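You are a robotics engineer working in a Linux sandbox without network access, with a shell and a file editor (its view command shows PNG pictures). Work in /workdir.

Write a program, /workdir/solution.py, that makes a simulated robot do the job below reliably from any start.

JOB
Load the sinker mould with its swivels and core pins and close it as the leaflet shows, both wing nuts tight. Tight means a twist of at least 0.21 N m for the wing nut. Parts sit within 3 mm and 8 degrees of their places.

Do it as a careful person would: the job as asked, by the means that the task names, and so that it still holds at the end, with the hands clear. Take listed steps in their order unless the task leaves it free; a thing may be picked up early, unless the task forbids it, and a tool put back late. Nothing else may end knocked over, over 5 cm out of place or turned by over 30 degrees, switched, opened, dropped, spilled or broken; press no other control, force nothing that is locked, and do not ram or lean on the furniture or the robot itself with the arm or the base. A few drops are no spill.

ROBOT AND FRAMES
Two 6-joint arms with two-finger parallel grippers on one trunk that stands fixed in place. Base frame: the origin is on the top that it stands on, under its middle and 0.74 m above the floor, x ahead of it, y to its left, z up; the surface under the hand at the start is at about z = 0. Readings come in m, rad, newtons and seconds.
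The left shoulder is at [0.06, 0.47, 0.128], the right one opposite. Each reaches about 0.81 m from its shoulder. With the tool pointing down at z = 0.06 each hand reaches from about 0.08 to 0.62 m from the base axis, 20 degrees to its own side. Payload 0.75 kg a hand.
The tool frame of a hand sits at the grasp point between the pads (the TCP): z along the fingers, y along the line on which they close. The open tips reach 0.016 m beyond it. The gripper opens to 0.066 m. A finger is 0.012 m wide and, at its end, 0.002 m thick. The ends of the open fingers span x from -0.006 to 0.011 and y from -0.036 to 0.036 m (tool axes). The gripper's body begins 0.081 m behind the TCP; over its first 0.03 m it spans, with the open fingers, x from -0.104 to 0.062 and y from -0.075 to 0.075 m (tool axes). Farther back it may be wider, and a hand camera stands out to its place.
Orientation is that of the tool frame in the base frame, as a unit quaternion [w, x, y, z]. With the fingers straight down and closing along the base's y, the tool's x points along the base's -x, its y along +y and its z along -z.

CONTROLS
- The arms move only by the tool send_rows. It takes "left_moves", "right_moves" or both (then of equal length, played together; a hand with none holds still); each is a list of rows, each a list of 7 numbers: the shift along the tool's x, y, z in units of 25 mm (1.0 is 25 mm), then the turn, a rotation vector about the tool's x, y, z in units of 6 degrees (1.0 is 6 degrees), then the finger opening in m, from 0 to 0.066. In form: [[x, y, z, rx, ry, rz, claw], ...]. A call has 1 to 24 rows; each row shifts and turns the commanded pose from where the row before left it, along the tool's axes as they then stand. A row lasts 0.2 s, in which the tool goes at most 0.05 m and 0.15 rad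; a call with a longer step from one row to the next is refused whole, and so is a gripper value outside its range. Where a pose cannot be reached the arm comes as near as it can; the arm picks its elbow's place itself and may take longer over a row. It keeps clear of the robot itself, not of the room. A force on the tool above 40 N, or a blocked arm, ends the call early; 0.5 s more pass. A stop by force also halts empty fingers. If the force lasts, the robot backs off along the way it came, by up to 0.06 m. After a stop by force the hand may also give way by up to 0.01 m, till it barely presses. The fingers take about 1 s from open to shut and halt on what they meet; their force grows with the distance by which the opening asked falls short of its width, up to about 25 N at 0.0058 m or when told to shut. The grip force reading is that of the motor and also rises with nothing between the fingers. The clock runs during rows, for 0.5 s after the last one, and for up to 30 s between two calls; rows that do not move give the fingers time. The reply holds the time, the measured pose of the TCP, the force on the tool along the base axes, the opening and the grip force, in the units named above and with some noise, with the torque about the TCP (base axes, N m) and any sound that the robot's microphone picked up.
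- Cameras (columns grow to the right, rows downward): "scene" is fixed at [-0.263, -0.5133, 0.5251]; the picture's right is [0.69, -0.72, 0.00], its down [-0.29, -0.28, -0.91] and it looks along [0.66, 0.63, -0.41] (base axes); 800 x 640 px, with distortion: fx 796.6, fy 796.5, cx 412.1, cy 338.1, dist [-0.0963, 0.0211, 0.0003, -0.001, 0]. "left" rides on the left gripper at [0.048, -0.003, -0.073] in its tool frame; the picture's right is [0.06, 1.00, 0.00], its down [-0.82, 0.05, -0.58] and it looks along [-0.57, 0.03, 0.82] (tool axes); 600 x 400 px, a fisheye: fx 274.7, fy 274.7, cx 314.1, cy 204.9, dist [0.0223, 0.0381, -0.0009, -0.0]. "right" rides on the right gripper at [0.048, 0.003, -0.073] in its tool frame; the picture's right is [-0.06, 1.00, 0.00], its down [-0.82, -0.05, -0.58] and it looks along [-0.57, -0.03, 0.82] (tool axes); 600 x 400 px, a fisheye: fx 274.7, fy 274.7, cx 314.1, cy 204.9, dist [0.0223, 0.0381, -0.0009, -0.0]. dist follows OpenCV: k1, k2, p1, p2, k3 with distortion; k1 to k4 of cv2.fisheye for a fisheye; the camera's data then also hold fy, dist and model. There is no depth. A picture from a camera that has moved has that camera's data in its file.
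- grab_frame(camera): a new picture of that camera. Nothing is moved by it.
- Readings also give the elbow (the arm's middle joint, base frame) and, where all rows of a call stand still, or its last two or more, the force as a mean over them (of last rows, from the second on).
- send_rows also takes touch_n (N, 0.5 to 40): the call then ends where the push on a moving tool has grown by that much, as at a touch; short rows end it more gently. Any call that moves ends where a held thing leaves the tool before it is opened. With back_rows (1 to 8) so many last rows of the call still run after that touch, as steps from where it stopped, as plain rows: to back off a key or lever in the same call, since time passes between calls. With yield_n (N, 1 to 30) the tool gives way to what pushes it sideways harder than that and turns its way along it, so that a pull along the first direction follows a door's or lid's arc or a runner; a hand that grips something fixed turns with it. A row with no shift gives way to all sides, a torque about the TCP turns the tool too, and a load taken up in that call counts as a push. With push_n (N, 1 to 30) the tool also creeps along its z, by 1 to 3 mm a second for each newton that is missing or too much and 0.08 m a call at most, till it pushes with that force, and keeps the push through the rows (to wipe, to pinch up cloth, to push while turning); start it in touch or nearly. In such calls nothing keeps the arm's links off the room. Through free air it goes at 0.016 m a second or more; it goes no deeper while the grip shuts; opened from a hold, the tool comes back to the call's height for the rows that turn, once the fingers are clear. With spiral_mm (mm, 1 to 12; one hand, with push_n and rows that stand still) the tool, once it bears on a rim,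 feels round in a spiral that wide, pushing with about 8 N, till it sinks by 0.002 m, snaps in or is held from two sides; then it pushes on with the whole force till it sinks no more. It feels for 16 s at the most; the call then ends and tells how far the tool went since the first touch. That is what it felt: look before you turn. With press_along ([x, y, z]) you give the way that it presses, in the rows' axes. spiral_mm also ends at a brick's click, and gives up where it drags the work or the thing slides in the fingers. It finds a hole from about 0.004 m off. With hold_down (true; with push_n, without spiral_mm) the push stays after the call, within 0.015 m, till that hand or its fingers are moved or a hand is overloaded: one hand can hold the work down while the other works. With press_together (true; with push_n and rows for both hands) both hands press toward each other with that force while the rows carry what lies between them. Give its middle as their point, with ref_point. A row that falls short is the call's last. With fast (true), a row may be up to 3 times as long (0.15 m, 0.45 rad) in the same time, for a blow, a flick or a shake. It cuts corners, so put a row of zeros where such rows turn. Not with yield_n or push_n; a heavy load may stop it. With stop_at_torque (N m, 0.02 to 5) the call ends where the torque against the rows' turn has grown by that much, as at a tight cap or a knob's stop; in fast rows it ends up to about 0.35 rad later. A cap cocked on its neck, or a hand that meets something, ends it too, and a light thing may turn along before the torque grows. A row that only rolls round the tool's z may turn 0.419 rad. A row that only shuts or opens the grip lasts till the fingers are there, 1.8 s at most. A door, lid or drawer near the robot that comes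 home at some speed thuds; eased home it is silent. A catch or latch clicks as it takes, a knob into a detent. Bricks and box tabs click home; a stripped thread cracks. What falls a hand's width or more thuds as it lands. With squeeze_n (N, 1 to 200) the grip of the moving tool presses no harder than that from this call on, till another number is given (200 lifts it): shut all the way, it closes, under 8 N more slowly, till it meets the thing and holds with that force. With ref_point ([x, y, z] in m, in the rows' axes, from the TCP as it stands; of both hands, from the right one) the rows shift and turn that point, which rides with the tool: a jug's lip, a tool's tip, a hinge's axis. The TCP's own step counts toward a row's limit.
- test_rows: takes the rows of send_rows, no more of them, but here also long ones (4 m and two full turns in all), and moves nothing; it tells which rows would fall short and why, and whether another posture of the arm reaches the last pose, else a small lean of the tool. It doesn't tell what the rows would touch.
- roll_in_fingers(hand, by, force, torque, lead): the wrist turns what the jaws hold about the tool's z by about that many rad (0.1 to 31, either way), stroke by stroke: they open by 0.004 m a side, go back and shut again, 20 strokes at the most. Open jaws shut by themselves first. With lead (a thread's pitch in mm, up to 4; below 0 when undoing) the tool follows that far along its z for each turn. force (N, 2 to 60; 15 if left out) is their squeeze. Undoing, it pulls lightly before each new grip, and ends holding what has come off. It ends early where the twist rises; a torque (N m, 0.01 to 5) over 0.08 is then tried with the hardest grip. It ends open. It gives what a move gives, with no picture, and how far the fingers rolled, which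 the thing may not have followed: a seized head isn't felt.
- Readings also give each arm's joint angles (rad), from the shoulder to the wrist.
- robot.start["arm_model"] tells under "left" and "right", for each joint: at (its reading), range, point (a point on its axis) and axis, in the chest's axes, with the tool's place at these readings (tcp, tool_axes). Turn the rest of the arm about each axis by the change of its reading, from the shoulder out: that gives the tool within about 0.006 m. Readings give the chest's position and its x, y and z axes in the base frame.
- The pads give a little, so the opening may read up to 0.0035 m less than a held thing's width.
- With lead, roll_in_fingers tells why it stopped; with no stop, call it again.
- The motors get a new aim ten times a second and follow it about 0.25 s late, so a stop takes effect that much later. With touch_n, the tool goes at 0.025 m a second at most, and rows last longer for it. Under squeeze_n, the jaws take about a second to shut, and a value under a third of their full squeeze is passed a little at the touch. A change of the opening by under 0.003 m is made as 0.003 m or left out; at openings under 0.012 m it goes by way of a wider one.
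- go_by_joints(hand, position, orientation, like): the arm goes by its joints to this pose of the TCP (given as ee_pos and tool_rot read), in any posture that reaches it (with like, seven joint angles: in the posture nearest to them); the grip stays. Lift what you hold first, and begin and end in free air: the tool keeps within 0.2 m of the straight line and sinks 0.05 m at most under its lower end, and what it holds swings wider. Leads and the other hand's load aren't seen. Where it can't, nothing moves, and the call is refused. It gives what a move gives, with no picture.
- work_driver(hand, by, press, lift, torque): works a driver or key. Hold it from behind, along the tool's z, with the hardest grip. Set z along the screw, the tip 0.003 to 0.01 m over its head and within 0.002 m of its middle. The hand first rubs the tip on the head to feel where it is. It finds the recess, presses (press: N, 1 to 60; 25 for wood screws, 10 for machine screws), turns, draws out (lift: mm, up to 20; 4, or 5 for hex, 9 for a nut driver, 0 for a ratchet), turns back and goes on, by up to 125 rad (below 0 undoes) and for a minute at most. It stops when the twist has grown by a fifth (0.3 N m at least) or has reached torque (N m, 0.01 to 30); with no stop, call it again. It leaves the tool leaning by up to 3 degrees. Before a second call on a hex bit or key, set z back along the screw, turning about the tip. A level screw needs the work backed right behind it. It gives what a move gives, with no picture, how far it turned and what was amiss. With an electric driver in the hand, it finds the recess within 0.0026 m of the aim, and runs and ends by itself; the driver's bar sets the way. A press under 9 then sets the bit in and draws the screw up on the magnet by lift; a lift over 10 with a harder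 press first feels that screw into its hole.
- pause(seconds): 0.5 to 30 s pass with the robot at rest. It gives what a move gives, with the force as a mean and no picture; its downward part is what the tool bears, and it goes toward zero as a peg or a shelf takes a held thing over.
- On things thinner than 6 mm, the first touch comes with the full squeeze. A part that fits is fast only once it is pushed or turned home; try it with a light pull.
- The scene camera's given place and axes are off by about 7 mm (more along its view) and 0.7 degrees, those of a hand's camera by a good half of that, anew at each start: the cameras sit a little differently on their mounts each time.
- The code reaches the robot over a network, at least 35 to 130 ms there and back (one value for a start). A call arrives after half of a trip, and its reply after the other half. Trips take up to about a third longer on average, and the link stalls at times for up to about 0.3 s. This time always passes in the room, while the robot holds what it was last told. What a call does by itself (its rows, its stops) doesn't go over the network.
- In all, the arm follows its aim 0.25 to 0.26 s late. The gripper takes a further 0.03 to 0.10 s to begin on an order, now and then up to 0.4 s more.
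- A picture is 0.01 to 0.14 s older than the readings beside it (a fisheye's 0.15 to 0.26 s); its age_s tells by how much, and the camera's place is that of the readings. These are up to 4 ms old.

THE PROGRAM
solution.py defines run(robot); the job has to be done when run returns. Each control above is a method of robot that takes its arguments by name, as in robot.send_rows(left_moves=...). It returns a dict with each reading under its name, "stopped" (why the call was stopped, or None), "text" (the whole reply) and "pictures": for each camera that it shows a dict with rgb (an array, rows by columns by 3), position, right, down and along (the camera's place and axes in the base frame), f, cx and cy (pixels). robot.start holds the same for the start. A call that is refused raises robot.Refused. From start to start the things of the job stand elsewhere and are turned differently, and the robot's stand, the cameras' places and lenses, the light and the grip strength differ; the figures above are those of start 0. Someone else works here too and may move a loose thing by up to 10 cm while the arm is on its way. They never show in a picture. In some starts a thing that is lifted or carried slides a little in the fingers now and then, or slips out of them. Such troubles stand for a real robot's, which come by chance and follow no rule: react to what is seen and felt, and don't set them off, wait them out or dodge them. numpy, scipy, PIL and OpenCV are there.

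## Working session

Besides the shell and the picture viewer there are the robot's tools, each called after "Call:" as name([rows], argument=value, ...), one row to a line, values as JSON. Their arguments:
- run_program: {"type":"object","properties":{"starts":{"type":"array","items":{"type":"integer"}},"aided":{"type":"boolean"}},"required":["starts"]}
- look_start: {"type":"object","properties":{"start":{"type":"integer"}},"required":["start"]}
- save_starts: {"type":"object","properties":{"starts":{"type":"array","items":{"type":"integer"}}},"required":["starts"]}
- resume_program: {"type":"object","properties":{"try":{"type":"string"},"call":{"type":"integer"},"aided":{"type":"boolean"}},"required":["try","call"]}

Start 0 reads:
clock: 0.0
left_ee_pos: [0.3369, 0.2488, 0.2669]
left_tool_rot: [-0.008, 0.001, 1.0, 0.007]
left_ft_force: [0.7, -0.1, -0.1]
left_wrist_torque: [0.03, -0.05, 0.03]
left_opening: 0.0659
left_grasp_force: 0.0
left_joint angles: [0.674, 0.005, 0.0, 1.435, 0.0, 1.723, 0.672]
left_elbow: [0.1079, 0.4319, 0.4279]
right_ee_pos: [0.2746, -0.0853, 0.2689]
right_tool_rot: [-0.006, -0.003, 1.0, -0.01]
right_ft_force: [-0.6, -1.1, -0.9]
right_wrist_torque: [0.02, -0.02, 0.01]
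right_opening: 0.0659
right_grasp_force: 0.2
right_joint angles: [1.061, 0.335, 0.0, 0.977, 0.002, 1.854, 1.052]
right_elbow: [0.136, -0.3351, 0.3918]
chest position: [0.0001, -0.0001, 0.128]
chest axes: [[1.0, 0.0004, 0.0], [-0.0004, 1.0, 0.0], [0.0, 0.0, 1.0]]
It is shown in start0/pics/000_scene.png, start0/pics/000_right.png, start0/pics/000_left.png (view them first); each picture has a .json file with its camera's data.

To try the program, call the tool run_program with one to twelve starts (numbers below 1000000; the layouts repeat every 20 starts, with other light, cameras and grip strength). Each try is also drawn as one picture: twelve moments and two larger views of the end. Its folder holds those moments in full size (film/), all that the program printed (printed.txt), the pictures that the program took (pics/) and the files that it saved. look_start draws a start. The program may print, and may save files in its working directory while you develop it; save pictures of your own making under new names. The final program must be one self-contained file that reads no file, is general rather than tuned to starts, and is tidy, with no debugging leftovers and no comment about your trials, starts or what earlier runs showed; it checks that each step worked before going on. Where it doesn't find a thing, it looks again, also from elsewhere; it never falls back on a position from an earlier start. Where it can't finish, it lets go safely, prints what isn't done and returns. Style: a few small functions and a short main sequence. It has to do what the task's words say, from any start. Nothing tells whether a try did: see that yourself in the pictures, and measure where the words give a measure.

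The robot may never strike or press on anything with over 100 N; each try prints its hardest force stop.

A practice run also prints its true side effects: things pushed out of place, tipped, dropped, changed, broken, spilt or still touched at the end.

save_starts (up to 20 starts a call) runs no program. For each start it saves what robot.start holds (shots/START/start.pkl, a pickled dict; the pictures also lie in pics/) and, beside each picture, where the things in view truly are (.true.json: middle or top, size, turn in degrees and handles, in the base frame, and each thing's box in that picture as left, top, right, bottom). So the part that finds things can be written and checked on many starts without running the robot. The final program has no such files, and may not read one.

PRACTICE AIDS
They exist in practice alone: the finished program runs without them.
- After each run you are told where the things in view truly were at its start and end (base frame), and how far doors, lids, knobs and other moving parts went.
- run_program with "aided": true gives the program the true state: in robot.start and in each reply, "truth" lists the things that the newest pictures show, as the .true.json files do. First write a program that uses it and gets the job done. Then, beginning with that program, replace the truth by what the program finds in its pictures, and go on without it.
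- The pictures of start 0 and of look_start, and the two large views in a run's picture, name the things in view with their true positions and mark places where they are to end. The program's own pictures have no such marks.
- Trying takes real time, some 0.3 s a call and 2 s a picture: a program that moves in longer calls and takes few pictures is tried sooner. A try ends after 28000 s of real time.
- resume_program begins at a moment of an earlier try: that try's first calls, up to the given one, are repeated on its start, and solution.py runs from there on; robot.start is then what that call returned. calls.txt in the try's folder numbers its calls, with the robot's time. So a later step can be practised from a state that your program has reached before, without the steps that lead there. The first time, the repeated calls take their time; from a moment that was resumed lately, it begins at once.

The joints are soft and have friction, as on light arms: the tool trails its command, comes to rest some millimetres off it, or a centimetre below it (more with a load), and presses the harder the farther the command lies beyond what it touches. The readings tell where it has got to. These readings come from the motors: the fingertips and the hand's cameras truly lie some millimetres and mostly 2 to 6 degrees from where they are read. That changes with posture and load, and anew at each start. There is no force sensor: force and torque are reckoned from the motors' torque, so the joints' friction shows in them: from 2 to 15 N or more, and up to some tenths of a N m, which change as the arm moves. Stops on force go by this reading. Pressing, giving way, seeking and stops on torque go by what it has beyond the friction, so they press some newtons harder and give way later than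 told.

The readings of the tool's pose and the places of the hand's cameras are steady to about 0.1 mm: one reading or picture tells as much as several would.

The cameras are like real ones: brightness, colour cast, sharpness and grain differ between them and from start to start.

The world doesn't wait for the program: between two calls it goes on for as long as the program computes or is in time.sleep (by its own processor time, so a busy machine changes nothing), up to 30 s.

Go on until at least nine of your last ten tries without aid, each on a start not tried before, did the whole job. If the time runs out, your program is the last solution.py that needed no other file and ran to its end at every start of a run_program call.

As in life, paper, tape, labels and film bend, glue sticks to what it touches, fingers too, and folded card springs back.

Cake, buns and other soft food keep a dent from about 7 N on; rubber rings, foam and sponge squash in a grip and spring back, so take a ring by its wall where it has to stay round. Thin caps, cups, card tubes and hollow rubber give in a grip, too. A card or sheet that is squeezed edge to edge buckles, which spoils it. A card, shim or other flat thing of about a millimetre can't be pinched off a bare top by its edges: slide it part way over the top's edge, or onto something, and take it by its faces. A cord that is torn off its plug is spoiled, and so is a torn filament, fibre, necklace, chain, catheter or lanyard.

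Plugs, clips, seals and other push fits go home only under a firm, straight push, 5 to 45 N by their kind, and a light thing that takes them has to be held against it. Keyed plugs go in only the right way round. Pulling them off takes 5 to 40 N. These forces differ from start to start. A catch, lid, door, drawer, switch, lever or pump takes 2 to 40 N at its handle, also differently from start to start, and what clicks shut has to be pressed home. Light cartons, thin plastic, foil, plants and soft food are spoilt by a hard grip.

```bash
cd /workdir; ls -laR . | head -60; cat start0/pics/*.json; nproc; free -g; python3 -c "import cv2, scipy, numpy; print(cv2.__version__, scipy.__version__, numpy.__version__)"
```

```text
.:
total 16
drwxr-xr-x  4 agent agent 4096 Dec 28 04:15 .
drwxr-xr-x 22 root  root  4096 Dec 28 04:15 ..
drwxr-xr-x  2 agent agent 4096 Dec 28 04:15 pics
drwxr-xr-x  3 agent agent 4096 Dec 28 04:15 start0

./pics:
total 8
drwxr-xr-x 2 agent agent 4096 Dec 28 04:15 .
drwxr-xr-x 4 agent agent 4096 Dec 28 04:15 ..

./start0:
total 12
drwxr-xr-x 3 agent agent 4096 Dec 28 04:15 .
drwxr-xr-x 4 agent agent 4096 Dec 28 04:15 ..
drwxr-xr-x 2 agent agent 4096 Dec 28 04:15 pics

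./start0/pics:
total 1304
drwxr-xr-x 2 agent agent   4096 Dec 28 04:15 .
drwxr-xr-x 3 agent agent   4096 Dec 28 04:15 ..
-rw-r--r-- 1 agent agent    271 Jan  1  1970 000_left.json
-rw-r--r-- 1 agent agent 375672 Jan  1  1970 000_left.png
-rw-r--r-- 1 agent agent    274 Jan  1  1970 000_right.json
-rw-r--r-- 1 agent agent 321892 Jan  1  1970 000_right.png
-rw-r--r-- 1 agent agent    277 Jan  1  1970 000_scene.json
-rw-r--r-- 1 agent agent 614180 Jan  1  1970 000_scene.png
{"position": [0.2906, 0.2442, 0.341], "right": [-0.0586, 0.9982, 0.0148], "down": [0.8254, 0.0401, 0.5632], "along": [0.5615, 0.0452, -0.8262], "f": 274.7, "cx": 314.1, "cy": 204.9, "fy": 274.7, "dist": [0.0223, 0.0381, -0.0009, -0.0], "model": "fisheye", "age_s": 0.221}{"position": [0.2278, -0.0811, 0.3433], "right": [0.0516, 0.9985, -0.0197], "down": [0.8236, -0.0314, 0.5663], "along": [0.5648, -0.0455, -0.824], "f": 274.7, "cx": 314.1, "cy": 204.9, "fy": 274.7, "dist": [0.0223, 0.0381, -0.0009, -0.0], "model": "fisheye", "age_s": 0.223}{"position": [-0.263, -0.5133, 0.5251], "right": [0.6889, -0.7248, 0.0], "down": [-0.2949, -0.2803, -0.9135], "along": [0.6621, 0.6293, -0.4069], "f": 796.6, "cx": 412.1, "cy": 338.1, "fy": 796.5, "dist": [-0.0963, 0.0211, 0.0003, -0.001, 0], "model": "radial", "age_s": 0.091}2
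               total        used        free      shared  buff/cache   available
Mem:               3           0           3           0           0           3
Swap:              0           0           0
4.12.0 1.16.1 2.3.5
```

View /workdir/start0/pics/000_scene.png

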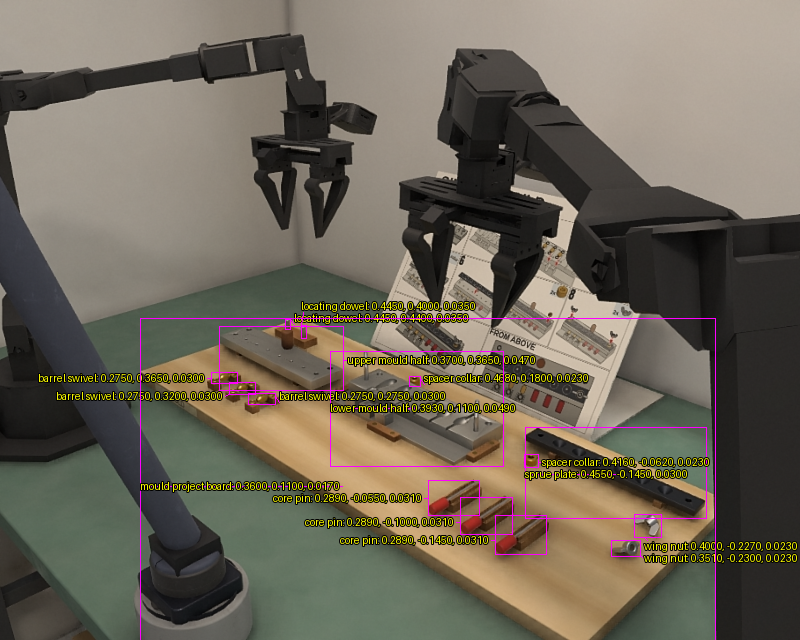

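View /workdir/start0/pics/000_right.png

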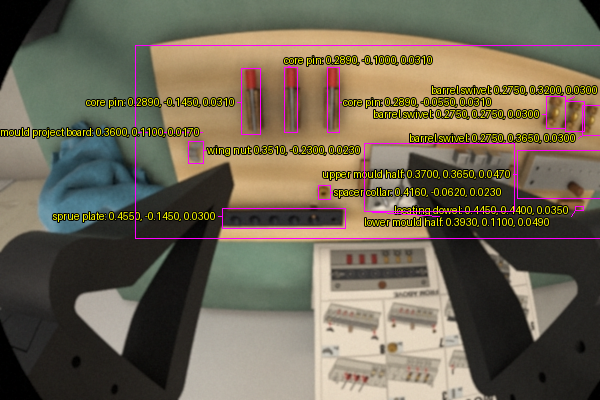

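View /workdir/start0/pics/000_left.png

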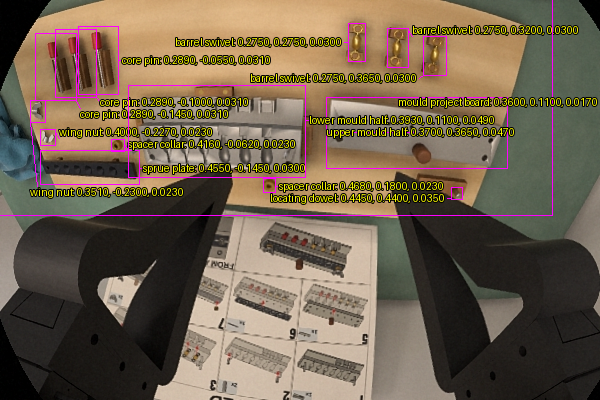

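Call:
save_starts(starts=[0,1,2,3,4,5,6,7,8,9,10,11,12,13,14,15,16,17,18,19])

```text
shots/0: start.pkl, pics/000_scene.true.json, pics/000_right.true.json, pics/000_left.true.json
shots/1: start.pkl, pics/000_scene.true.json, pics/000_right.true.json, pics/000_left.true.json
shots/2: start.pkl, pics/000_scene.true.json, pics/000_right.true.json, pics/000_left.true.json
shots/3: start.pkl, pics/000_scene.true.json, pics/000_right.true.json, pics/000_left.true.json
shots/4: start.pkl, pics/000_scene.true.json, pics/000_right.true.json, pics/000_left.true.json
shots/5: start.pkl, pics/000_scene.true.json, pics/000_right.true.json, pics/000_left.true.json
shots/6: start.pkl, pics/000_scene.true.json, pics/000_right.true.json, pics/000_left.true.json
shots/7: start.pkl, pics/000_scene.true.json, pics/000_right.true.json, pics/000_left.true.json
shots/8: start.pkl, pics/000_scene.true.json, pics/000_right.true.json, pics/000_left.true.json
shots/9: start.pkl, pics/000_scene.true.json, pics/000_right.true.json, pics/000_left.true.json
shots/10: start.pkl, pics/000_scene.true.json, pics/000_right.true.json, pics/000_left.true.json
shots/11: start.pkl, pics/000_scene.true.json, pics/000_right.true.json, pics/000_left.true.json
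shots/12: start.pkl, pics/000_scene.true.json, pics/000_right.true.json, pics/000_left.true.json
shots/13: start.pkl, pics/000_scene.true.json, pics/000_right.true.json, pics/000_left.true.json
shots/14: start.pkl, pics/000_scene.true.json, pics/000_right.true.json, pics/000_left.true.json
shots/15: start.pkl, pics/000_scene.true.json, pics/000_right.true.json, pics/000_left.true.json
shots/16: start.pkl, pics/000_scene.true.json, pics/000_right.true.json, pics/000_left.true.json
shots/17: start.pkl, pics/000_scene.true.json, pics/000_right.true.json, pics/000_left.true.json
shots/18: start.pkl, pics/000_scene.true.json, pics/000_right.true.json, pics/000_left.true.json
shots/19: start.pkl, pics/000_scene.true.json, pics/000_right.true.json, pics/000_left.true.json
```

Call:
look_start(start=1)

```text
clock: 0.0
left_ee_pos: [0.3379, 0.1014, 0.2293]
left_tool_rot: [-0.007, 0.004, 1.0, 0.009]
left_ft_force: [0.1, -0.3, 0.4]
left_wrist_torque: [0.05, 0.01, -0.01]
left_opening: 0.0659
left_grasp_force: 0.0
left_joint angles: [0.925, 0.393, 0.0, 1.021, 0.002, 1.751, 0.918]
left_elbow: [0.162, 0.3343, 0.382]
right_ee_pos: [0.3596, -0.2117, 0.2308]
right_tool_rot: [-0.008, 0.001, 1.0, -0.007]
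right_ft_force: [0.3, 0.9, 0.4]
right_wrist_torque: [-0.01, -0.02, -0.04]
right_opening: 0.0659
right_grasp_force: 0.0
right_joint angles: [0.712, 0.138, 0.0, 1.388, 0.0, 1.637, 0.712]
right_elbow: [0.1359, -0.405, 0.4169]
chest position: [-0.0002, 0.0, 0.1281]
chest axes: [[1.0, 0.0, 0.0], [0.0, 1.0, 0.0], [0.0, 0.0, 1.0]]
pictures: runs/002_start1/pics/000_scene.png, runs/002_start1/pics/000_right.png, runs/002_start1/pics/000_left.png
```

```bash
cd /workdir; ls shots/0 shots/0/pics; cat shots/0/pics/000_scene.true.json; python3 -c "
import pickle
d=pickle.load(open('shots/0/start.pkl','rb'))
for k,v in d.items():
    if k=='pictures':
        for c,p in v.items(): print(c,{kk:(vv if kk!='rgb' else vv.shape) for kk,vv in p.items()})
    else: print(k,':',v)
"
```

```text
shots/0:
pics
start.pkl

shots/0/pics:
000_left.json
000_left.png
000_left.true.json
000_right.json
000_right.png
000_right.true.json
000_scene.json
000_scene.png
000_scene.true.json
{"time_s": 0.0, "things": [{"name": "locating dowel", "centre": [0.445, 0.44, 0.035], "size": [0.008, 0.008, 0.027], "yaw": -90.0, "tilt": 0, "foot_top_z": [0.021, 0.048], "box": [285, 319, 290, 329]}, {"name": "locating dowel", "centre": [0.445, 0.4, 0.035], "size": [0.008, 0.008, 0.027], "yaw": -90.0, "tilt": 0, "foot_top_z": [0.021, 0.048], "box": [301, 325, 306, 338]}, {"name": "barrel swivel", "centre": [0.275, 0.365, 0.03], "size": [0.011, 0.041, 0.009], "yaw": -90.0, "tilt": 0, "foot_top_z": [0.025, 0.035], "box": [211, 372, 237, 383]}, {"name": "barrel swivel", "centre": [0.275, 0.32, 0.03], "size": [0.011, 0.041, 0.009], "yaw": -90.0, "tilt": 0, "foot_top_z": [0.025, 0.035], "box": [229, 382, 255, 394]}, {"name": "barrel swivel", "centre": [0.275, 0.275, 0.03], "size": [0.011, 0.041, 0.009], "yaw": -90.0, "tilt":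 0, "foot_top_z": [0.025, 0.035], "box": [248, 393, 275, 404]}, {"name": "core pin", "centre": [0.289, -0.055, 0.031], "size": [0.012, 0.012, 0.076], "yaw": -90.0, "tilt": 90, "foot_top_z": [0.024, 0.038], "box": [428, 480, 479, 515]}, {"name": "core pin", "centre": [0.289, -0.1, 0.031], "size": [0.012, 0.012, 0.076], "yaw": -90.0, "tilt": 90, "foot_top_z": [0.024, 0.038], "box": [460, 497, 512, 534]}, {"name": "core pin", "centre": [0.289, -0.145, 0.031], "size": [0.012, 0.012, 0.076], "yaw": -90.0, "tilt": 90, "foot_top_z": [0.024, 0.038], "box": [495, 515, 546, 554]}, {"name": "upper mould half", "centre": [0.37, 0.365, 0.047], "size": [0.224, 0.058, 0.042], "yaw": -90.0, "tilt": 0, "foot_top_z": [0.026, 0.068], "box": [219, 326, 343, 390]}, {"name": "sprue plate", "centre": [0.455, -0.145, 0.03], "size": [0.224, 0.026, 0.008], "yaw": -90.0, "tilt": 0, "foot_top_z": [0.026, 0.034], "box": [525, 427, 706, 518]}, {"name": "spacer collar", "centre": [0.416, -0.062, 0.023], "size": [0.016, 0.015, 0.009], "yaw": 28.0, "tilt": 0, "foot_top_z": [0.018, 0.027], "box": [524, 454, 538, 467]}, {"name": "spacer collar", "centre": [0.468, 0.18, 0.023], "size": [0.016, 0.015, 0.009], "yaw": -33.0, "tilt": 0, "foot_top_z": [0.018, 0.027], "box": [409, 376, 420, 386]}, {"name": "wing nut", "centre": [0.4, -0.227, 0.023], "size": [0.031, 0.014, 0.017], "yaw": -109.0, "tilt": 118, "foot_top_z": [0.013, 0.034], "box": [634, 514, 661, 537]}, {"name": "wing nut", "centre": [0.351, -0.23, 0.023], "size": [0.031, 0.014, 0.017], "yaw": 161.0, "tilt": 118, "foot_top_z": [0.013, 0.034], "box": [611, 540, 640, 556]}, {"name": "lower mould half", "centre": [0.393, 0.11, 0.049], "size": [0.224, 0.092, 0.062], "yaw": -90.0, "tilt": 0, "foot_top_z": [0.018, 0.08], "box": [330, 351, 503, 466]}, {"name":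 "mould project board", "centre": [0.36, 0.11, 0.017], "size": [0.76, 0.3, 0.034], "yaw": -90.0, "tilt": 0, "foot_top_z": [0.0, 0.034], "box": [140, 318, 715, 659]}]}stopped : None
text : clock: 0.0
left_ee_pos: [0.3369, 0.2488, 0.2669]
left_tool_rot: [-0.008, 0.001, 1.0, 0.007]
left_ft_force: [0.7, -0.1, -0.1]
left_wrist_torque: [0.03, -0.05, 0.03]
left_opening: 0.0659
left_grasp_force: 0.0
left_joint angles: [0.674, 0.005, 0.0, 1.435, 0.0, 1.723, 0.672]
left_elbow: [0.1079, 0.4319, 0.4279]
right_ee_pos: [0.2746, -0.0853, 0.2689]
right_tool_rot: [-0.006, -0.003, 1.0, -0.01]
right_ft_force: [-0.6, -1.1, -0.9]
right_wrist_torque: [0.02, -0.02, 0.01]
right_opening: 0.0659
right_grasp_force: 0.2
right_joint angles: [1.061, 0.335, 0.0, 0.977, 0.002, 1.854, 1.052]
right_elbow: [0.136, -0.3351, 0.3918]
chest position: [0.0001, -0.0001, 0.128]
chest axes: [[1.0, 0.0004, 0.0], [-0.0004, 1.0, 0.0], [0.0, 0.0, 1.0]]
clock : 0.0
left_ee_pos : [0.3369, 0.2488, 0.2669]
left_tool_rot : [-0.008, 0.001, 1.0, 0.007]
left_ft_force : [0.7, -0.1, -0.1]
left_wrist_torque : [0.03, -0.05, 0.03]
left_opening : 0.0659
left_grasp_force : 0.0
left_joint angles : [0.674, 0.005, 0.0, 1.435, 0.0, 1.723, 0.672]
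left_elbow : [0.1079, 0.4319, 0.4279]
right_ee_pos : [0.2746, -0.0853, 0.2689]
right_tool_rot : [-0.006, -0.003, 1.0, -0.01]
right_ft_force : [-0.6, -1.1, -0.9]
right_wrist_torque : [0.02, -0.02, 0.01]
right_opening : 0.0659
right_grasp_force : 0.2
right_joint angles : [1.061, 0.335, 0.0, 0.977, 0.002, 1.854, 1.052]
right_elbow : [0.136, -0.3351, 0.3918]
chest position : [0.0001, -0.0001, 0.128]
chest axes : [[1.0, 0.0004, 0.0], [-0.0004, 1.0, 0.0], [0.0, 0.0, 1.0]]
scene {'position': array([-0.263 , -0.5133,  0.5251]), 'right': array([ 0.6889, -0.7248,  0.    ]), 'down': array([-0.2949, -0.2803, -0.9135]), 'along': array([ 0.6621,  0.6293, -0.4069]), 'f': 796.6, 'cx': 412.1, 'cy': 338.1, 'fy': 796.5, 'dist': array([-0.0963,  0.0211,  0.0003, -0.001 ,  0.    ]), 'model': 'radial', 'age_s': 0.091, 'rgb': (640, 800, 3)}
right {'position': array([ 0.2278, -0.0811,  0.3433]), 'right': array([ 0.0516,  0.9985, -0.0197]), 'down': array([ 0.8236, -0.0314,  0.5663]), 'along': array([ 0.5648, -0.0455, -0.824 ]), 'f': 274.7, 'cx': 314.1, 'cy': 204.9, 'fy': 274.7, 'dist': array([ 0.0223,  0.0381, -0.0009, -0.    ]), 'model': 'fisheye', 'age_s': 0.223, 'rgb': (400, 600, 3)}
left {'position': array([0.2906, 0.2442, 0.341 ]), 'right': array([-0.0586,  0.9982,  0.0148]), 'down': array([0.8254, 0.0401, 0.5632]), 'along': array([ 0.5615,  0.0452, -0.8262]), 'f': 274.7, 'cx': 314.1, 'cy': 204.9, 'fy': 274.7, 'dist': array([ 0.0223,  0.0381, -0.0009, -0.    ]), 'model': 'fisheye', 'age_s': 0.221, 'rgb': (400, 600, 3)}
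arm_model : {'left': {'at': [0.67457, 0.00524, 0.0, 1.43518, -0.00017, 1.72212, 0.67195], 'range': [[-3.05433, 3.05433], [-1.81514, 1.22173], [0.0, 0.0], [0.03491, 3.10669], [-3.05433, 3.05433], [-1.8326, 2.19911], [-3.05433, 3.05433]], 'point': [[0.06, 0.47, -0.048], [0.06, 0.47, 0.0], [0.06, 0.47, 0.0], [0.1077, 0.4318, 0.2997], [0.2626, 0.308, 0.3257], [0.34, 0.2461, 0.3387], [0.3383, 0.2475, 0.234]], 'axis': [[0.0, 0.0, -1.0], [0.6245, 0.781, 0.0], [0.0, 0.0, 0.0], [0.6245, 0.781, 0.0], [-0.7744, 0.6192, -0.13], [0.6245, 0.781, 0.0001], [0.0163, -0.0132, 0.9998]], 'slides': [False, False, False, False, False, False, False], 'tcp': [0.3369, 0.2487, 0.139], 'tool_axes': [[-0.9999, 0.0016, 0.0155], [0.0018, 0.9999, 0.0131], [-0.0155, 0.0132, -0.9998]]}, 'right': {'at': [1.06133, 0.33475, 0.0, 0.97738, 0.00105, 1.85267, 1.05331], 'range': [[-3.05433, 3.05433], [-1.81514, 1.22173], [0.0, 0.0], [0.03491, 3.10669], [-3.05433, 3.05433], [-1.8326, 2.19911], [-3.05433, 3.05433]], 'point': [[0.06, -0.47, -0.048], [0.06, -0.47, 0.0], [0.06, -0.47, 0.0], [0.1355, -0.3348, 0.2638], [0.2298, -0.166, 0.315], [0.2769, -0.0816, 0.3405], [0.2757, -0.0837, 0.2358]], 'axis': [[0.0, 0.0, 1.0], [-0.873, 0.4877, 0.0], [0.0, 0.0, 0.0], [-0.873, 0.4877, 0.0], [0.4715, 0.844, 0.2557], [-0.8731, 0.4875, 0.0009], [-0.0122, -0.0199, -0.9997]], 'slides': [False, False, False, False, False, False, False], 'tcp': [0.2746, -0.0856, 0.1408], 'tool_axes': [[-0.9999, -0.0075, 0.0115], [-0.0077, 0.9998, -0.0198], [-0.0114, -0.0199, -0.9997]]}}
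```

View /workdir/runs/002_start1/pics/000_scene.png

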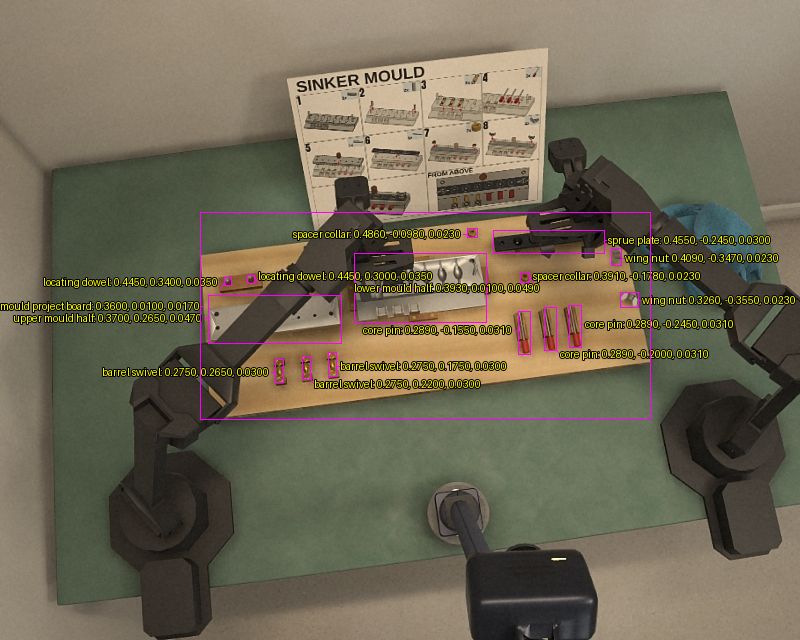

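```bash
cd /workdir; cat > /tmp/l.py <<'E'
import json,pickle,numpy as np
from PIL import Image
for s in range(20):
    th={}
    allt=[]
    for c in ['scene','left','right']:
        for t in json.load(open(f'shots/{s}/pics/000_{c}.true.json'))['things']:
            k=(t['name'],tuple(t['centre']))
            th[k]=t
    d=pickle.load(open(f'shots/{s}/start.pkl','rb'))
    b=[t for t in th.values() if t['name'].startswith('mould project')][0]
    print('---',s,'board',b['centre'],b['yaw'],b['size'],'cam',d['pictures']['scene']['position'],d['pictures']['scene']['f'],d['pictures']['left']['f'],d['pictures']['left']['rgb'].shape, 'L',d['left_ee_pos'],'R',d['right_ee_pos'], d['arm_model']['left']['point'][1])
    for t in sorted(th.values(),key=lambda t:t['name']):
        if t is b: continue
        print('    ',t['name'],np.round(np.array(t['centre'])-[b['centre'][0],b['centre'][1],0],3),t['yaw'],t['tilt'],t['size'] if s==0 else '')
ims=[Image.open(f'shots/{s}/pics/000_scene.png').resize((500,400)) for s in range(20)]
W=Image.new('RGB',(2000,2000))
for i,im in enumerate(ims): W.paste(im,((i%4)*500,(i//4)*400))
W.save('/tmp/all.png')
E
python3 /tmp/l.py | head -120; python3 /tmp/l.py | grep -- ---
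```

```text
--- 0 board [0.36, 0.11, 0.017] -90.0 [0.76, 0.3, 0.034] cam [-0.263  -0.5133  0.5251] 796.6 274.7 (400, 600, 3) L [0.3369, 0.2488, 0.2669] R [0.2746, -0.0853, 0.2689] [0.06, 0.47, 0.0]
     barrel swivel [-0.085  0.255  0.03 ] -90.0 0 [0.011, 0.041, 0.009]
     barrel swivel [-0.085  0.21   0.03 ] -90.0 0 [0.011, 0.041, 0.009]
     barrel swivel [-0.085  0.165  0.03 ] -90.0 0 [0.011, 0.041, 0.009]
     core pin [-0.071 -0.165  0.031] -90.0 90 [0.012, 0.012, 0.076]
     core pin [-0.071 -0.21   0.031] -90.0 90 [0.012, 0.012, 0.076]
     core pin [-0.071 -0.255  0.031] -90.0 90 [0.012, 0.012, 0.076]
     locating dowel [0.085 0.33  0.035] -90.0 0 [0.008, 0.008, 0.027]
     locating dowel [0.085 0.29  0.035] -90.0 0 [0.008, 0.008, 0.027]
     lower mould half [0.033 0.    0.049] -90.0 0 [0.224, 0.092, 0.062]
     spacer collar [ 0.056 -0.172  0.023] 28.0 0 [0.016, 0.015, 0.009]
     spacer collar [0.108 0.07  0.023] -33.0 0 [0.016, 0.015, 0.009]
     sprue plate [ 0.095 -0.255  0.03 ] -90.0 0 [0.224, 0.026, 0.008]
     upper mould half [0.01  0.255 0.047] -90.0 0 [0.224, 0.058, 0.042]
     wing nut [ 0.04  -0.337  0.023] -109.0 118 [0.031, 0.014, 0.017]
     wing nut [-0.009 -0.34   0.023] 161.0 118 [0.031, 0.014, 0.017]
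--- 1 board [0.36, 0.01, 0.017] -90.0 [0.76, 0.3, 0.034] cam [-0.0798  0.0861  1.3738] 817.4 274.7 (400, 600, 3) L [0.3379, 0.1014, 0.2293] R [0.3596, -0.2117, 0.2308] [0.06, 0.47, 0.0]
     barrel swivel [-0.085  0.255  0.03 ] -90.0 0 
     barrel swivel [-0.085  0.21   0.03 ] -90.0 0 
     barrel swivel [-0.085  0.165  0.03 ] -90.0 0 
     core pin [-0.071 -0.165  0.031] -90.0 90 
     core pin [-0.071 -0.21   0.031] -90.0 90 
     core pin [-0.071 -0.255  0.031] -90.0 90 
     locating dowel [0.085 0.33  0.035] -90.0 0 
     locating dowel [0.085 0.29  0.035] -90.0 0 
     lower mould half [0.033 0.    0.049] -90.0 0 
     spacer collar [ 0.031 -0.188  0.023] -46.0 0 
     spacer collar [ 0.126 -0.108  0.023] 16.0 0 
     sprue plate [ 0.095 -0.255  0.03 ] -90.0 0 
     upper mould half [0.01  0.255 0.047] -90.0 0 
     wing nut [ 0.049 -0.357  0.023] 171.0 118 
     wing nut [-0.034 -0.365  0.023] -125.0 118 
--- 2 board [0.36, 0.01, 0.017] -90.0 [0.76, 0.3, 0.034] cam [-0.1864 -0.4953  0.7612] 817.4 274.7 (400, 600, 3) L [0.341, 0.0914, 0.2291] R [0.3433, -0.2384, 0.2316] [0.06, 0.47, 0.0]
     barrel swivel [-0.085  0.255  0.03 ] -90.0 0 
     barrel swivel [-0.085  0.21   0.03 ] -90.0 0 
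     barrel swivel [-0.085  0.165  0.03 ] -90.0 0 
     core pin [-0.071 -0.165  0.031] -90.0 90 
     core pin [-0.071 -0.21   0.031] -90.0 90 
     core pin [-0.071 -0.255  0.031] -90.0 90 
     locating dowel [0.085 0.33  0.035] -90.0 0 
     locating dowel [0.085 0.29  0.035] -90.0 0 
     lower mould half [0.033 0.    0.049] -90.0 0 
     spacer collar [0.112 0.045 0.023] -69.0 0 
     spacer collar [0.142 0.011 0.023] -114.0 0 
     sprue plate [ 0.095 -0.255  0.03 ] -90.0 0 
     upper mould half [0.01  0.255 0.047] -90.0 0 
     wing nut [-0.004 -0.396  0.009] -165.0 0 
     wing nut [ 0.056 -0.276  0.023] -88.0 118 
--- 3 board [0.36, 0.01, 0.017] -90.0 [0.76, 0.3, 0.034] cam [0.0995 0.1147 1.061 ] 686.0 274.7 (400, 600, 3) L [0.3401, 0.0915, 0.2293] R [0.3132, -0.1626, 0.2509] [0.06, 0.47, 0.0]
     barrel swivel [-0.085  0.255  0.03 ] -90.0 0 
     barrel swivel [-0.085  0.21   0.03 ] -90.0 0 
     barrel swivel [-0.085  0.165  0.03 ] -90.0 0 
     core pin [-0.071 -0.165  0.031] -90.0 90 
     core pin [-0.071 -0.21   0.031] -90.0 90 
     core pin [-0.071 -0.255  0.031] -90.0 90 
     locating dowel [0.085 0.33  0.035] -90.0 0 
     locating dowel [0.085 0.29  0.035] -90.0 0 
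     lower mould half [0.033 0.    0.049] -90.0 0 
     spacer collar [0.117 0.015 0.023] 122.0 0 
     spacer collar [0.121 0.076 0.023] -74.0 0 
     sprue plate [ 0.095 -0.255  0.03 ] -90.0 0 
     upper mould half [0.01  0.255 0.047] -90.0 0 
     wing nut [-0.031 -0.353  0.023] 156.0 118 
     wing nut [ 0.054 -0.288  0.023] 122.0 118 
--- 4 board [0.36, 0.01, 0.017] -90.0 [0.76, 0.3, 0.034] cam [-0.0871 -0.4207  0.8921] 728.7 274.7 (400, 600, 3) L [0.335, 0.1106, 0.2294] R [0.3546, -0.2212, 0.2314] [0.06, 0.47, 0.0]
     barrel swivel [-0.085  0.255  0.03 ] -90.0 0 
     barrel swivel [-0.085  0.21   0.03 ] -90.0 0 
     barrel swivel [-0.085  0.165  0.03 ] -90.0 0 
     core pin [-0.071 -0.165  0.031] -90.0 90 
     core pin [-0.071 -0.21   0.031] -90.0 90 
     core pin [-0.071 -0.255  0.031] -90.0 90 
     locating dowel [0.085 0.33  0.035] -90.0 0 
     locating dowel [0.085 0.29  0.035] -90.0 0 
     lower mould half [0.033 0.    0.049] -90.0 0 
     spacer collar [ 0.144 -0.073  0.023] -117.0 0 
     spacer collar [ 0.133 -0.216  0.023] 160.0 0 
     sprue plate [ 0.095 -0.255  0.03 ] -90.0 0 
     upper mould half [0.01  0.255 0.047] -90.0 0 
     wing nut [ 0.139 -0.333  0.023] -167.0 118 
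     wing nut [-0.034 -0.305  0.023] 51.0 118 
--- 5 board [0.36, 0.06, 0.017] -90.0 [0.76, 0.3, 0.034] cam [0.0862 0.5777 0.893 ] 664.4 274.7 (400, 600, 3) L [0.3119, 0.1666, 0.2673] R [0.3411, -0.0853, 0.2293] [0.06, 0.47, 0.0]
     barrel swivel [-0.085  0.255  0.03 ] -90.0 0 
     barrel swivel [-0.085  0.21   0.03 ] -90.0 0 
     barrel swivel [-0.085  0.165  0.03 ] -90.0 0 
     core pin [-0.071 -0.165  0.031] -90.0 90 
     core pin [-0.071 -0.21   0.031] -90.0 90 
     core pin [-0.071 -0.255  0.031] -90.0 90 
     locating dowel [0.085 0.33  0.035] -90.0 0 
     locating dowel [0.085 0.29  0.035] -90.0 0 
     lower mould half [0.033 0.    0.049] -90.0 0 
     spacer collar [-0.05  -0.016  0.023] -162.0 0 
     spacer collar [ 0.126 -0.015  0.023] -134.0 0 
     sprue plate [ 0.095 -0.255  0.03 ] -90.0 0 
     upper mould half [0.01  0.255 0.047] -90.0 0 
     wing nut [-0.001 -0.28   0.023] 142.0 118 
     wing nut [ 0.025 -0.335  0.027] -90.0 0 
--- 6 board [0.36, 0.01, 0.017] -90.0 [0.76, 0.3, 0.034] cam [-0.0976  0.1488  1.3712] 817.4 274.7 (400, 600, 3) L [0.3316, 0.1199, 0.23] R [0.3206, -0.1493, 0.2769] [0.06, 0.47, 0.0]
     barrel swivel [-0.085  0.255  0.03 ] -90.0 0 
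     barrel swivel [-0.085  0.21   0.03 ] -90.0 0 
     barrel swivel [-0.085  0.165  0.03 ] -90.0 0 
     core pin [-0.071 -0.165  0.031] -90.0 90 
     core pin [-0.071 -0.21   0.031] -90.0 90 
     core pin [-0.071 -0.255  0.031] -90.0 90 
     locating dowel [0.085 0.33  0.035] -90.0 0 
     locating dowel [0.085 0.29  0.035] -90.0 0 
     lower mould half [0.033 0.    0.049] -90.0 0 
     spacer collar [-0.044 -0.009  0.023] 21.0 0 
     spacer collar [0.146 0.026 0.023] 89.0 0 
     sprue plate [ 0.095 -0.255  0.03 ] -90.0 0 
     upper mould half [0.01  0.255 0.047] -90.0 0 
     wing nut [ 0.065 -0.395  0.01 ] 44.0 58 
     wing nut [-0.035 -0.306  0.023] 148.0 118 
--- 7 board [0.36, 0.01, 0.017] -90.0 [0.76, 0.3, 0.034] cam [ 0.1009 -0.0128  1.1047] 743.4 274.7 (400, 600, 3) L [0.3393, 0.095, 0.2294] R [0.3226, -0.1409, 0.23] [0.06, 0.47, 0.0]
     barrel swivel [-0.085  0.255  0.03 ] -90.0 0 
     barrel swivel [-0.085  0.21   0.03 ] -90.0 0 
     barrel swivel [-0.085  0.165  0.03 ] -90.0 0 
     core pin [-0.071 -0.165  0.031] -90.0 90 
     core pin [-0.071 -0.21   0.031] -90.0 90 
     core pin [-0.071 -0.255  0.031] -90.0 90 
     locating dowel [0.085 0.33  0.035] -90.0 0 
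--- 0 board [0.36, 0.11, 0.017] -90.0 [0.76, 0.3, 0.034] cam [-0.263  -0.5133  0.5251] 796.6 274.7 (400, 600, 3) L [0.3369, 0.2488, 0.2669] R [0.2746, -0.0853, 0.2689] [0.06, 0.47, 0.0]
--- 1 board [0.36, 0.01, 0.017] -90.0 [0.76, 0.3, 0.034] cam [-0.0798  0.0861  1.3738] 817.4 274.7 (400, 600, 3) L [0.3379, 0.1014, 0.2293] R [0.3596, -0.2117, 0.2308] [0.06, 0.47, 0.0]
--- 2 board [0.36, 0.01, 0.017] -90.0 [0.76, 0.3, 0.034] cam [-0.1864 -0.4953  0.7612] 817.4 274.7 (400, 600, 3) L [0.341, 0.0914, 0.2291] R [0.3433, -0.2384, 0.2316] [0.06, 0.47, 0.0]
--- 3 board [0.36, 0.01, 0.017] -90.0 [0.76, 0.3, 0.034] cam [0.0995 0.1147 1.061 ] 686.0 274.7 (400, 600, 3) L [0.3401, 0.0915, 0.2293] R [0.3132, -0.1626, 0.2509] [0.06, 0.47, 0.0]
--- 4 board [0.36, 0.01, 0.017] -90.0 [0.76, 0.3, 0.034] cam [-0.0871 -0.4207  0.8921] 728.7 274.7 (400, 600, 3) L [0.335, 0.1106, 0.2294] R [0.3546, -0.2212, 0.2314] [0.06, 0.47, 0.0]
--- 5 board [0.36, 0.06, 0.017] -90.0 [0.76, 0.3, 0.034] cam [0.0862 0.5777 0.893 ] 664.4 274.7 (400, 600, 3) L [0.3119, 0.1666, 0.2673] R [0.3411, -0.0853, 0.2293] [0.06, 0.47, 0.0]
--- 6 board [0.36, 0.01, 0.017] -90.0 [0.76, 0.3, 0.034] cam [-0.0976  0.1488  1.3712] 817.4 274.7 (400, 600, 3) L [0.3316, 0.1199, 0.23] R [0.3206, -0.1493, 0.2769] [0.06, 0.47, 0.0]
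--- 7 board [0.36, 0.01, 0.017] -90.0 [0.76, 0.3, 0.034] cam [ 0.1009 -0.0128  1.1047] 743.4 274.7 (400, 600, 3) L [0.3393, 0.095, 0.2294] R [0.3226, -0.1409, 0.23] [0.06, 0.47, 0.0]
--- 8 board [0.36, 0.01, 0.017] -90.0 [0.76, 0.3, 0.034] cam [-0.2997 -0.6515  0.4595] 690.1 274.7 (400, 600, 3) L [0.337, 0.1052, 0.2574] R [0.3074, -0.1737, 0.2309] [0.06, 0.47, 0.0]
--- 9 board [0.36, 0.01, 0.017] -90.0 [0.76, 0.3, 0.034] cam [-0.4689 -0.9968  1.2566] 817.4 274.7 (400, 600, 3) L [0.3265, 0.1357, 0.2301] R [0.3559, -0.2175, 0.2306] [0.06, 0.47, 0.0]
--- 10 board [0.36, 0.01, 0.017] -90.0 [0.76, 0.3, 0.034] cam [-0.5202 -1.4726  1.5525] 817.4 274.7 (400, 600, 3) L [0.3311, 0.1218, 0.2299] R [0.3177, -0.1524, 0.2308] [0.06, 0.47, 0.0]
--- 11 board [0.36, 0.01, 0.017] -90.0 [0.76, 0.3, 0.034] cam [ 0.0179 -0.8168  0.3886] 787.3 274.7 (400, 600, 3) L [0.3226, 0.1442, 0.2306] R [0.3146, -0.1597, 0.2611] [0.06, 0.47, 0.0]
--- 12 board [0.36, 0.01, 0.017] -90.0 [0.76, 0.3, 0.034] cam [-0.3108 -0.6014  1.1127] 817.4 274.7 (400, 600, 3) L [0.3358, 0.1086, 0.2296] R [0.3145, -0.1595, 0.2302] [0.06, 0.47, 0.0]
--- 13 board [0.36, -0.09, 0.017] -90.0 [0.76, 0.3, 0.034] cam [0.0552 0.1192 1.0329] 629.5 274.7 (400, 600, 3) L [0.2866, 0.0387, 0.2728] R [0.2866, -0.305, 0.3186] [0.06, 0.47, 0.0]
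--- 14 board [0.36, 0.01, 0.017] -90.0 [0.76, 0.3, 0.034] cam [0.0348 0.0213 1.0447] 759.3 274.7 (400, 600, 3) L [0.3309, 0.1225, 0.2301] R [0.3574, -0.2157, 0.2305] [0.06, 0.47, 0.0]
--- 15 board [0.36, 0.01, 0.017] -90.0 [0.76, 0.3, 0.034] cam [0.0848 0.064  1.0651] 785.5 274.7 (400, 600, 3) L [0.3251, 0.1386, 0.2302] R [0.3093, -0.1699, 0.2305] [0.06, 0.47, 0.0]
--- 16 board [0.36, 0.01, 0.017] -90.0 [0.76, 0.3, 0.034] cam [-7.000e-04 -8.265e-01  3.863e-01] 754.3 274.7 (400, 600, 3) L [0.3281, 0.1313, 0.2297] R [0.2956, -0.1942, 0.2844] [0.06, 0.47, 0.0]
--- 17 board [0.36, -0.04, 0.017] -90.0 [0.76, 0.3, 0.034] cam [0.0565 0.0568 1.0563] 752.9 274.7 (400, 600, 3) L [0.2829, 0.0545, 0.26] R [0.3308, -0.2555, 0.2604] [0.06, 0.47, 0.0]
--- 18 board [0.36, 0.11, 0.017] -90.0 [0.76, 0.3, 0.034] cam [ 0.123  -0.735   0.3779] 751.5 274.7 (400, 600, 3) L [0.2782, 0.2192, 0.2997] R [0.2829, -0.0524, 0.2776] [0.06, 0.47, 0.0]
--- 19 board [0.36, 0.01, 0.017] -90.0 [0.76, 0.3, 0.034] cam [ 0.1369 -0.8366  0.3891] 807.6 274.7 (400, 600, 3) L [0.3264, 0.1366, 0.2691] R [0.3502, -0.2268, 0.2308] [0.06, 0.47, 0.0]Traceback (most recent call last):
  File "/tmp/l.py", line 15, in <module>
    print('    ',t['name'],np.round(np.array(t['centre'])-[b['centre'][0],b['centre'][1],0],3),t['yaw'],t['tilt'],t['size'] if s==0 else '')
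    ~~~~~^^^^^^^^^^^^^^^^^^^^^^^^^^^^^^^^^^^^^^^^^^^^^^^^^^^^^^^^^^^^^^^^^^^^^^^^^^^^^^^^^^^^^^^^^^^^^^^^^^^^^^^^^^^^^^^^^^^^^^^^^^^^^^^^^^^
BrokenPipeError: [Errno 32] Broken pipe
```

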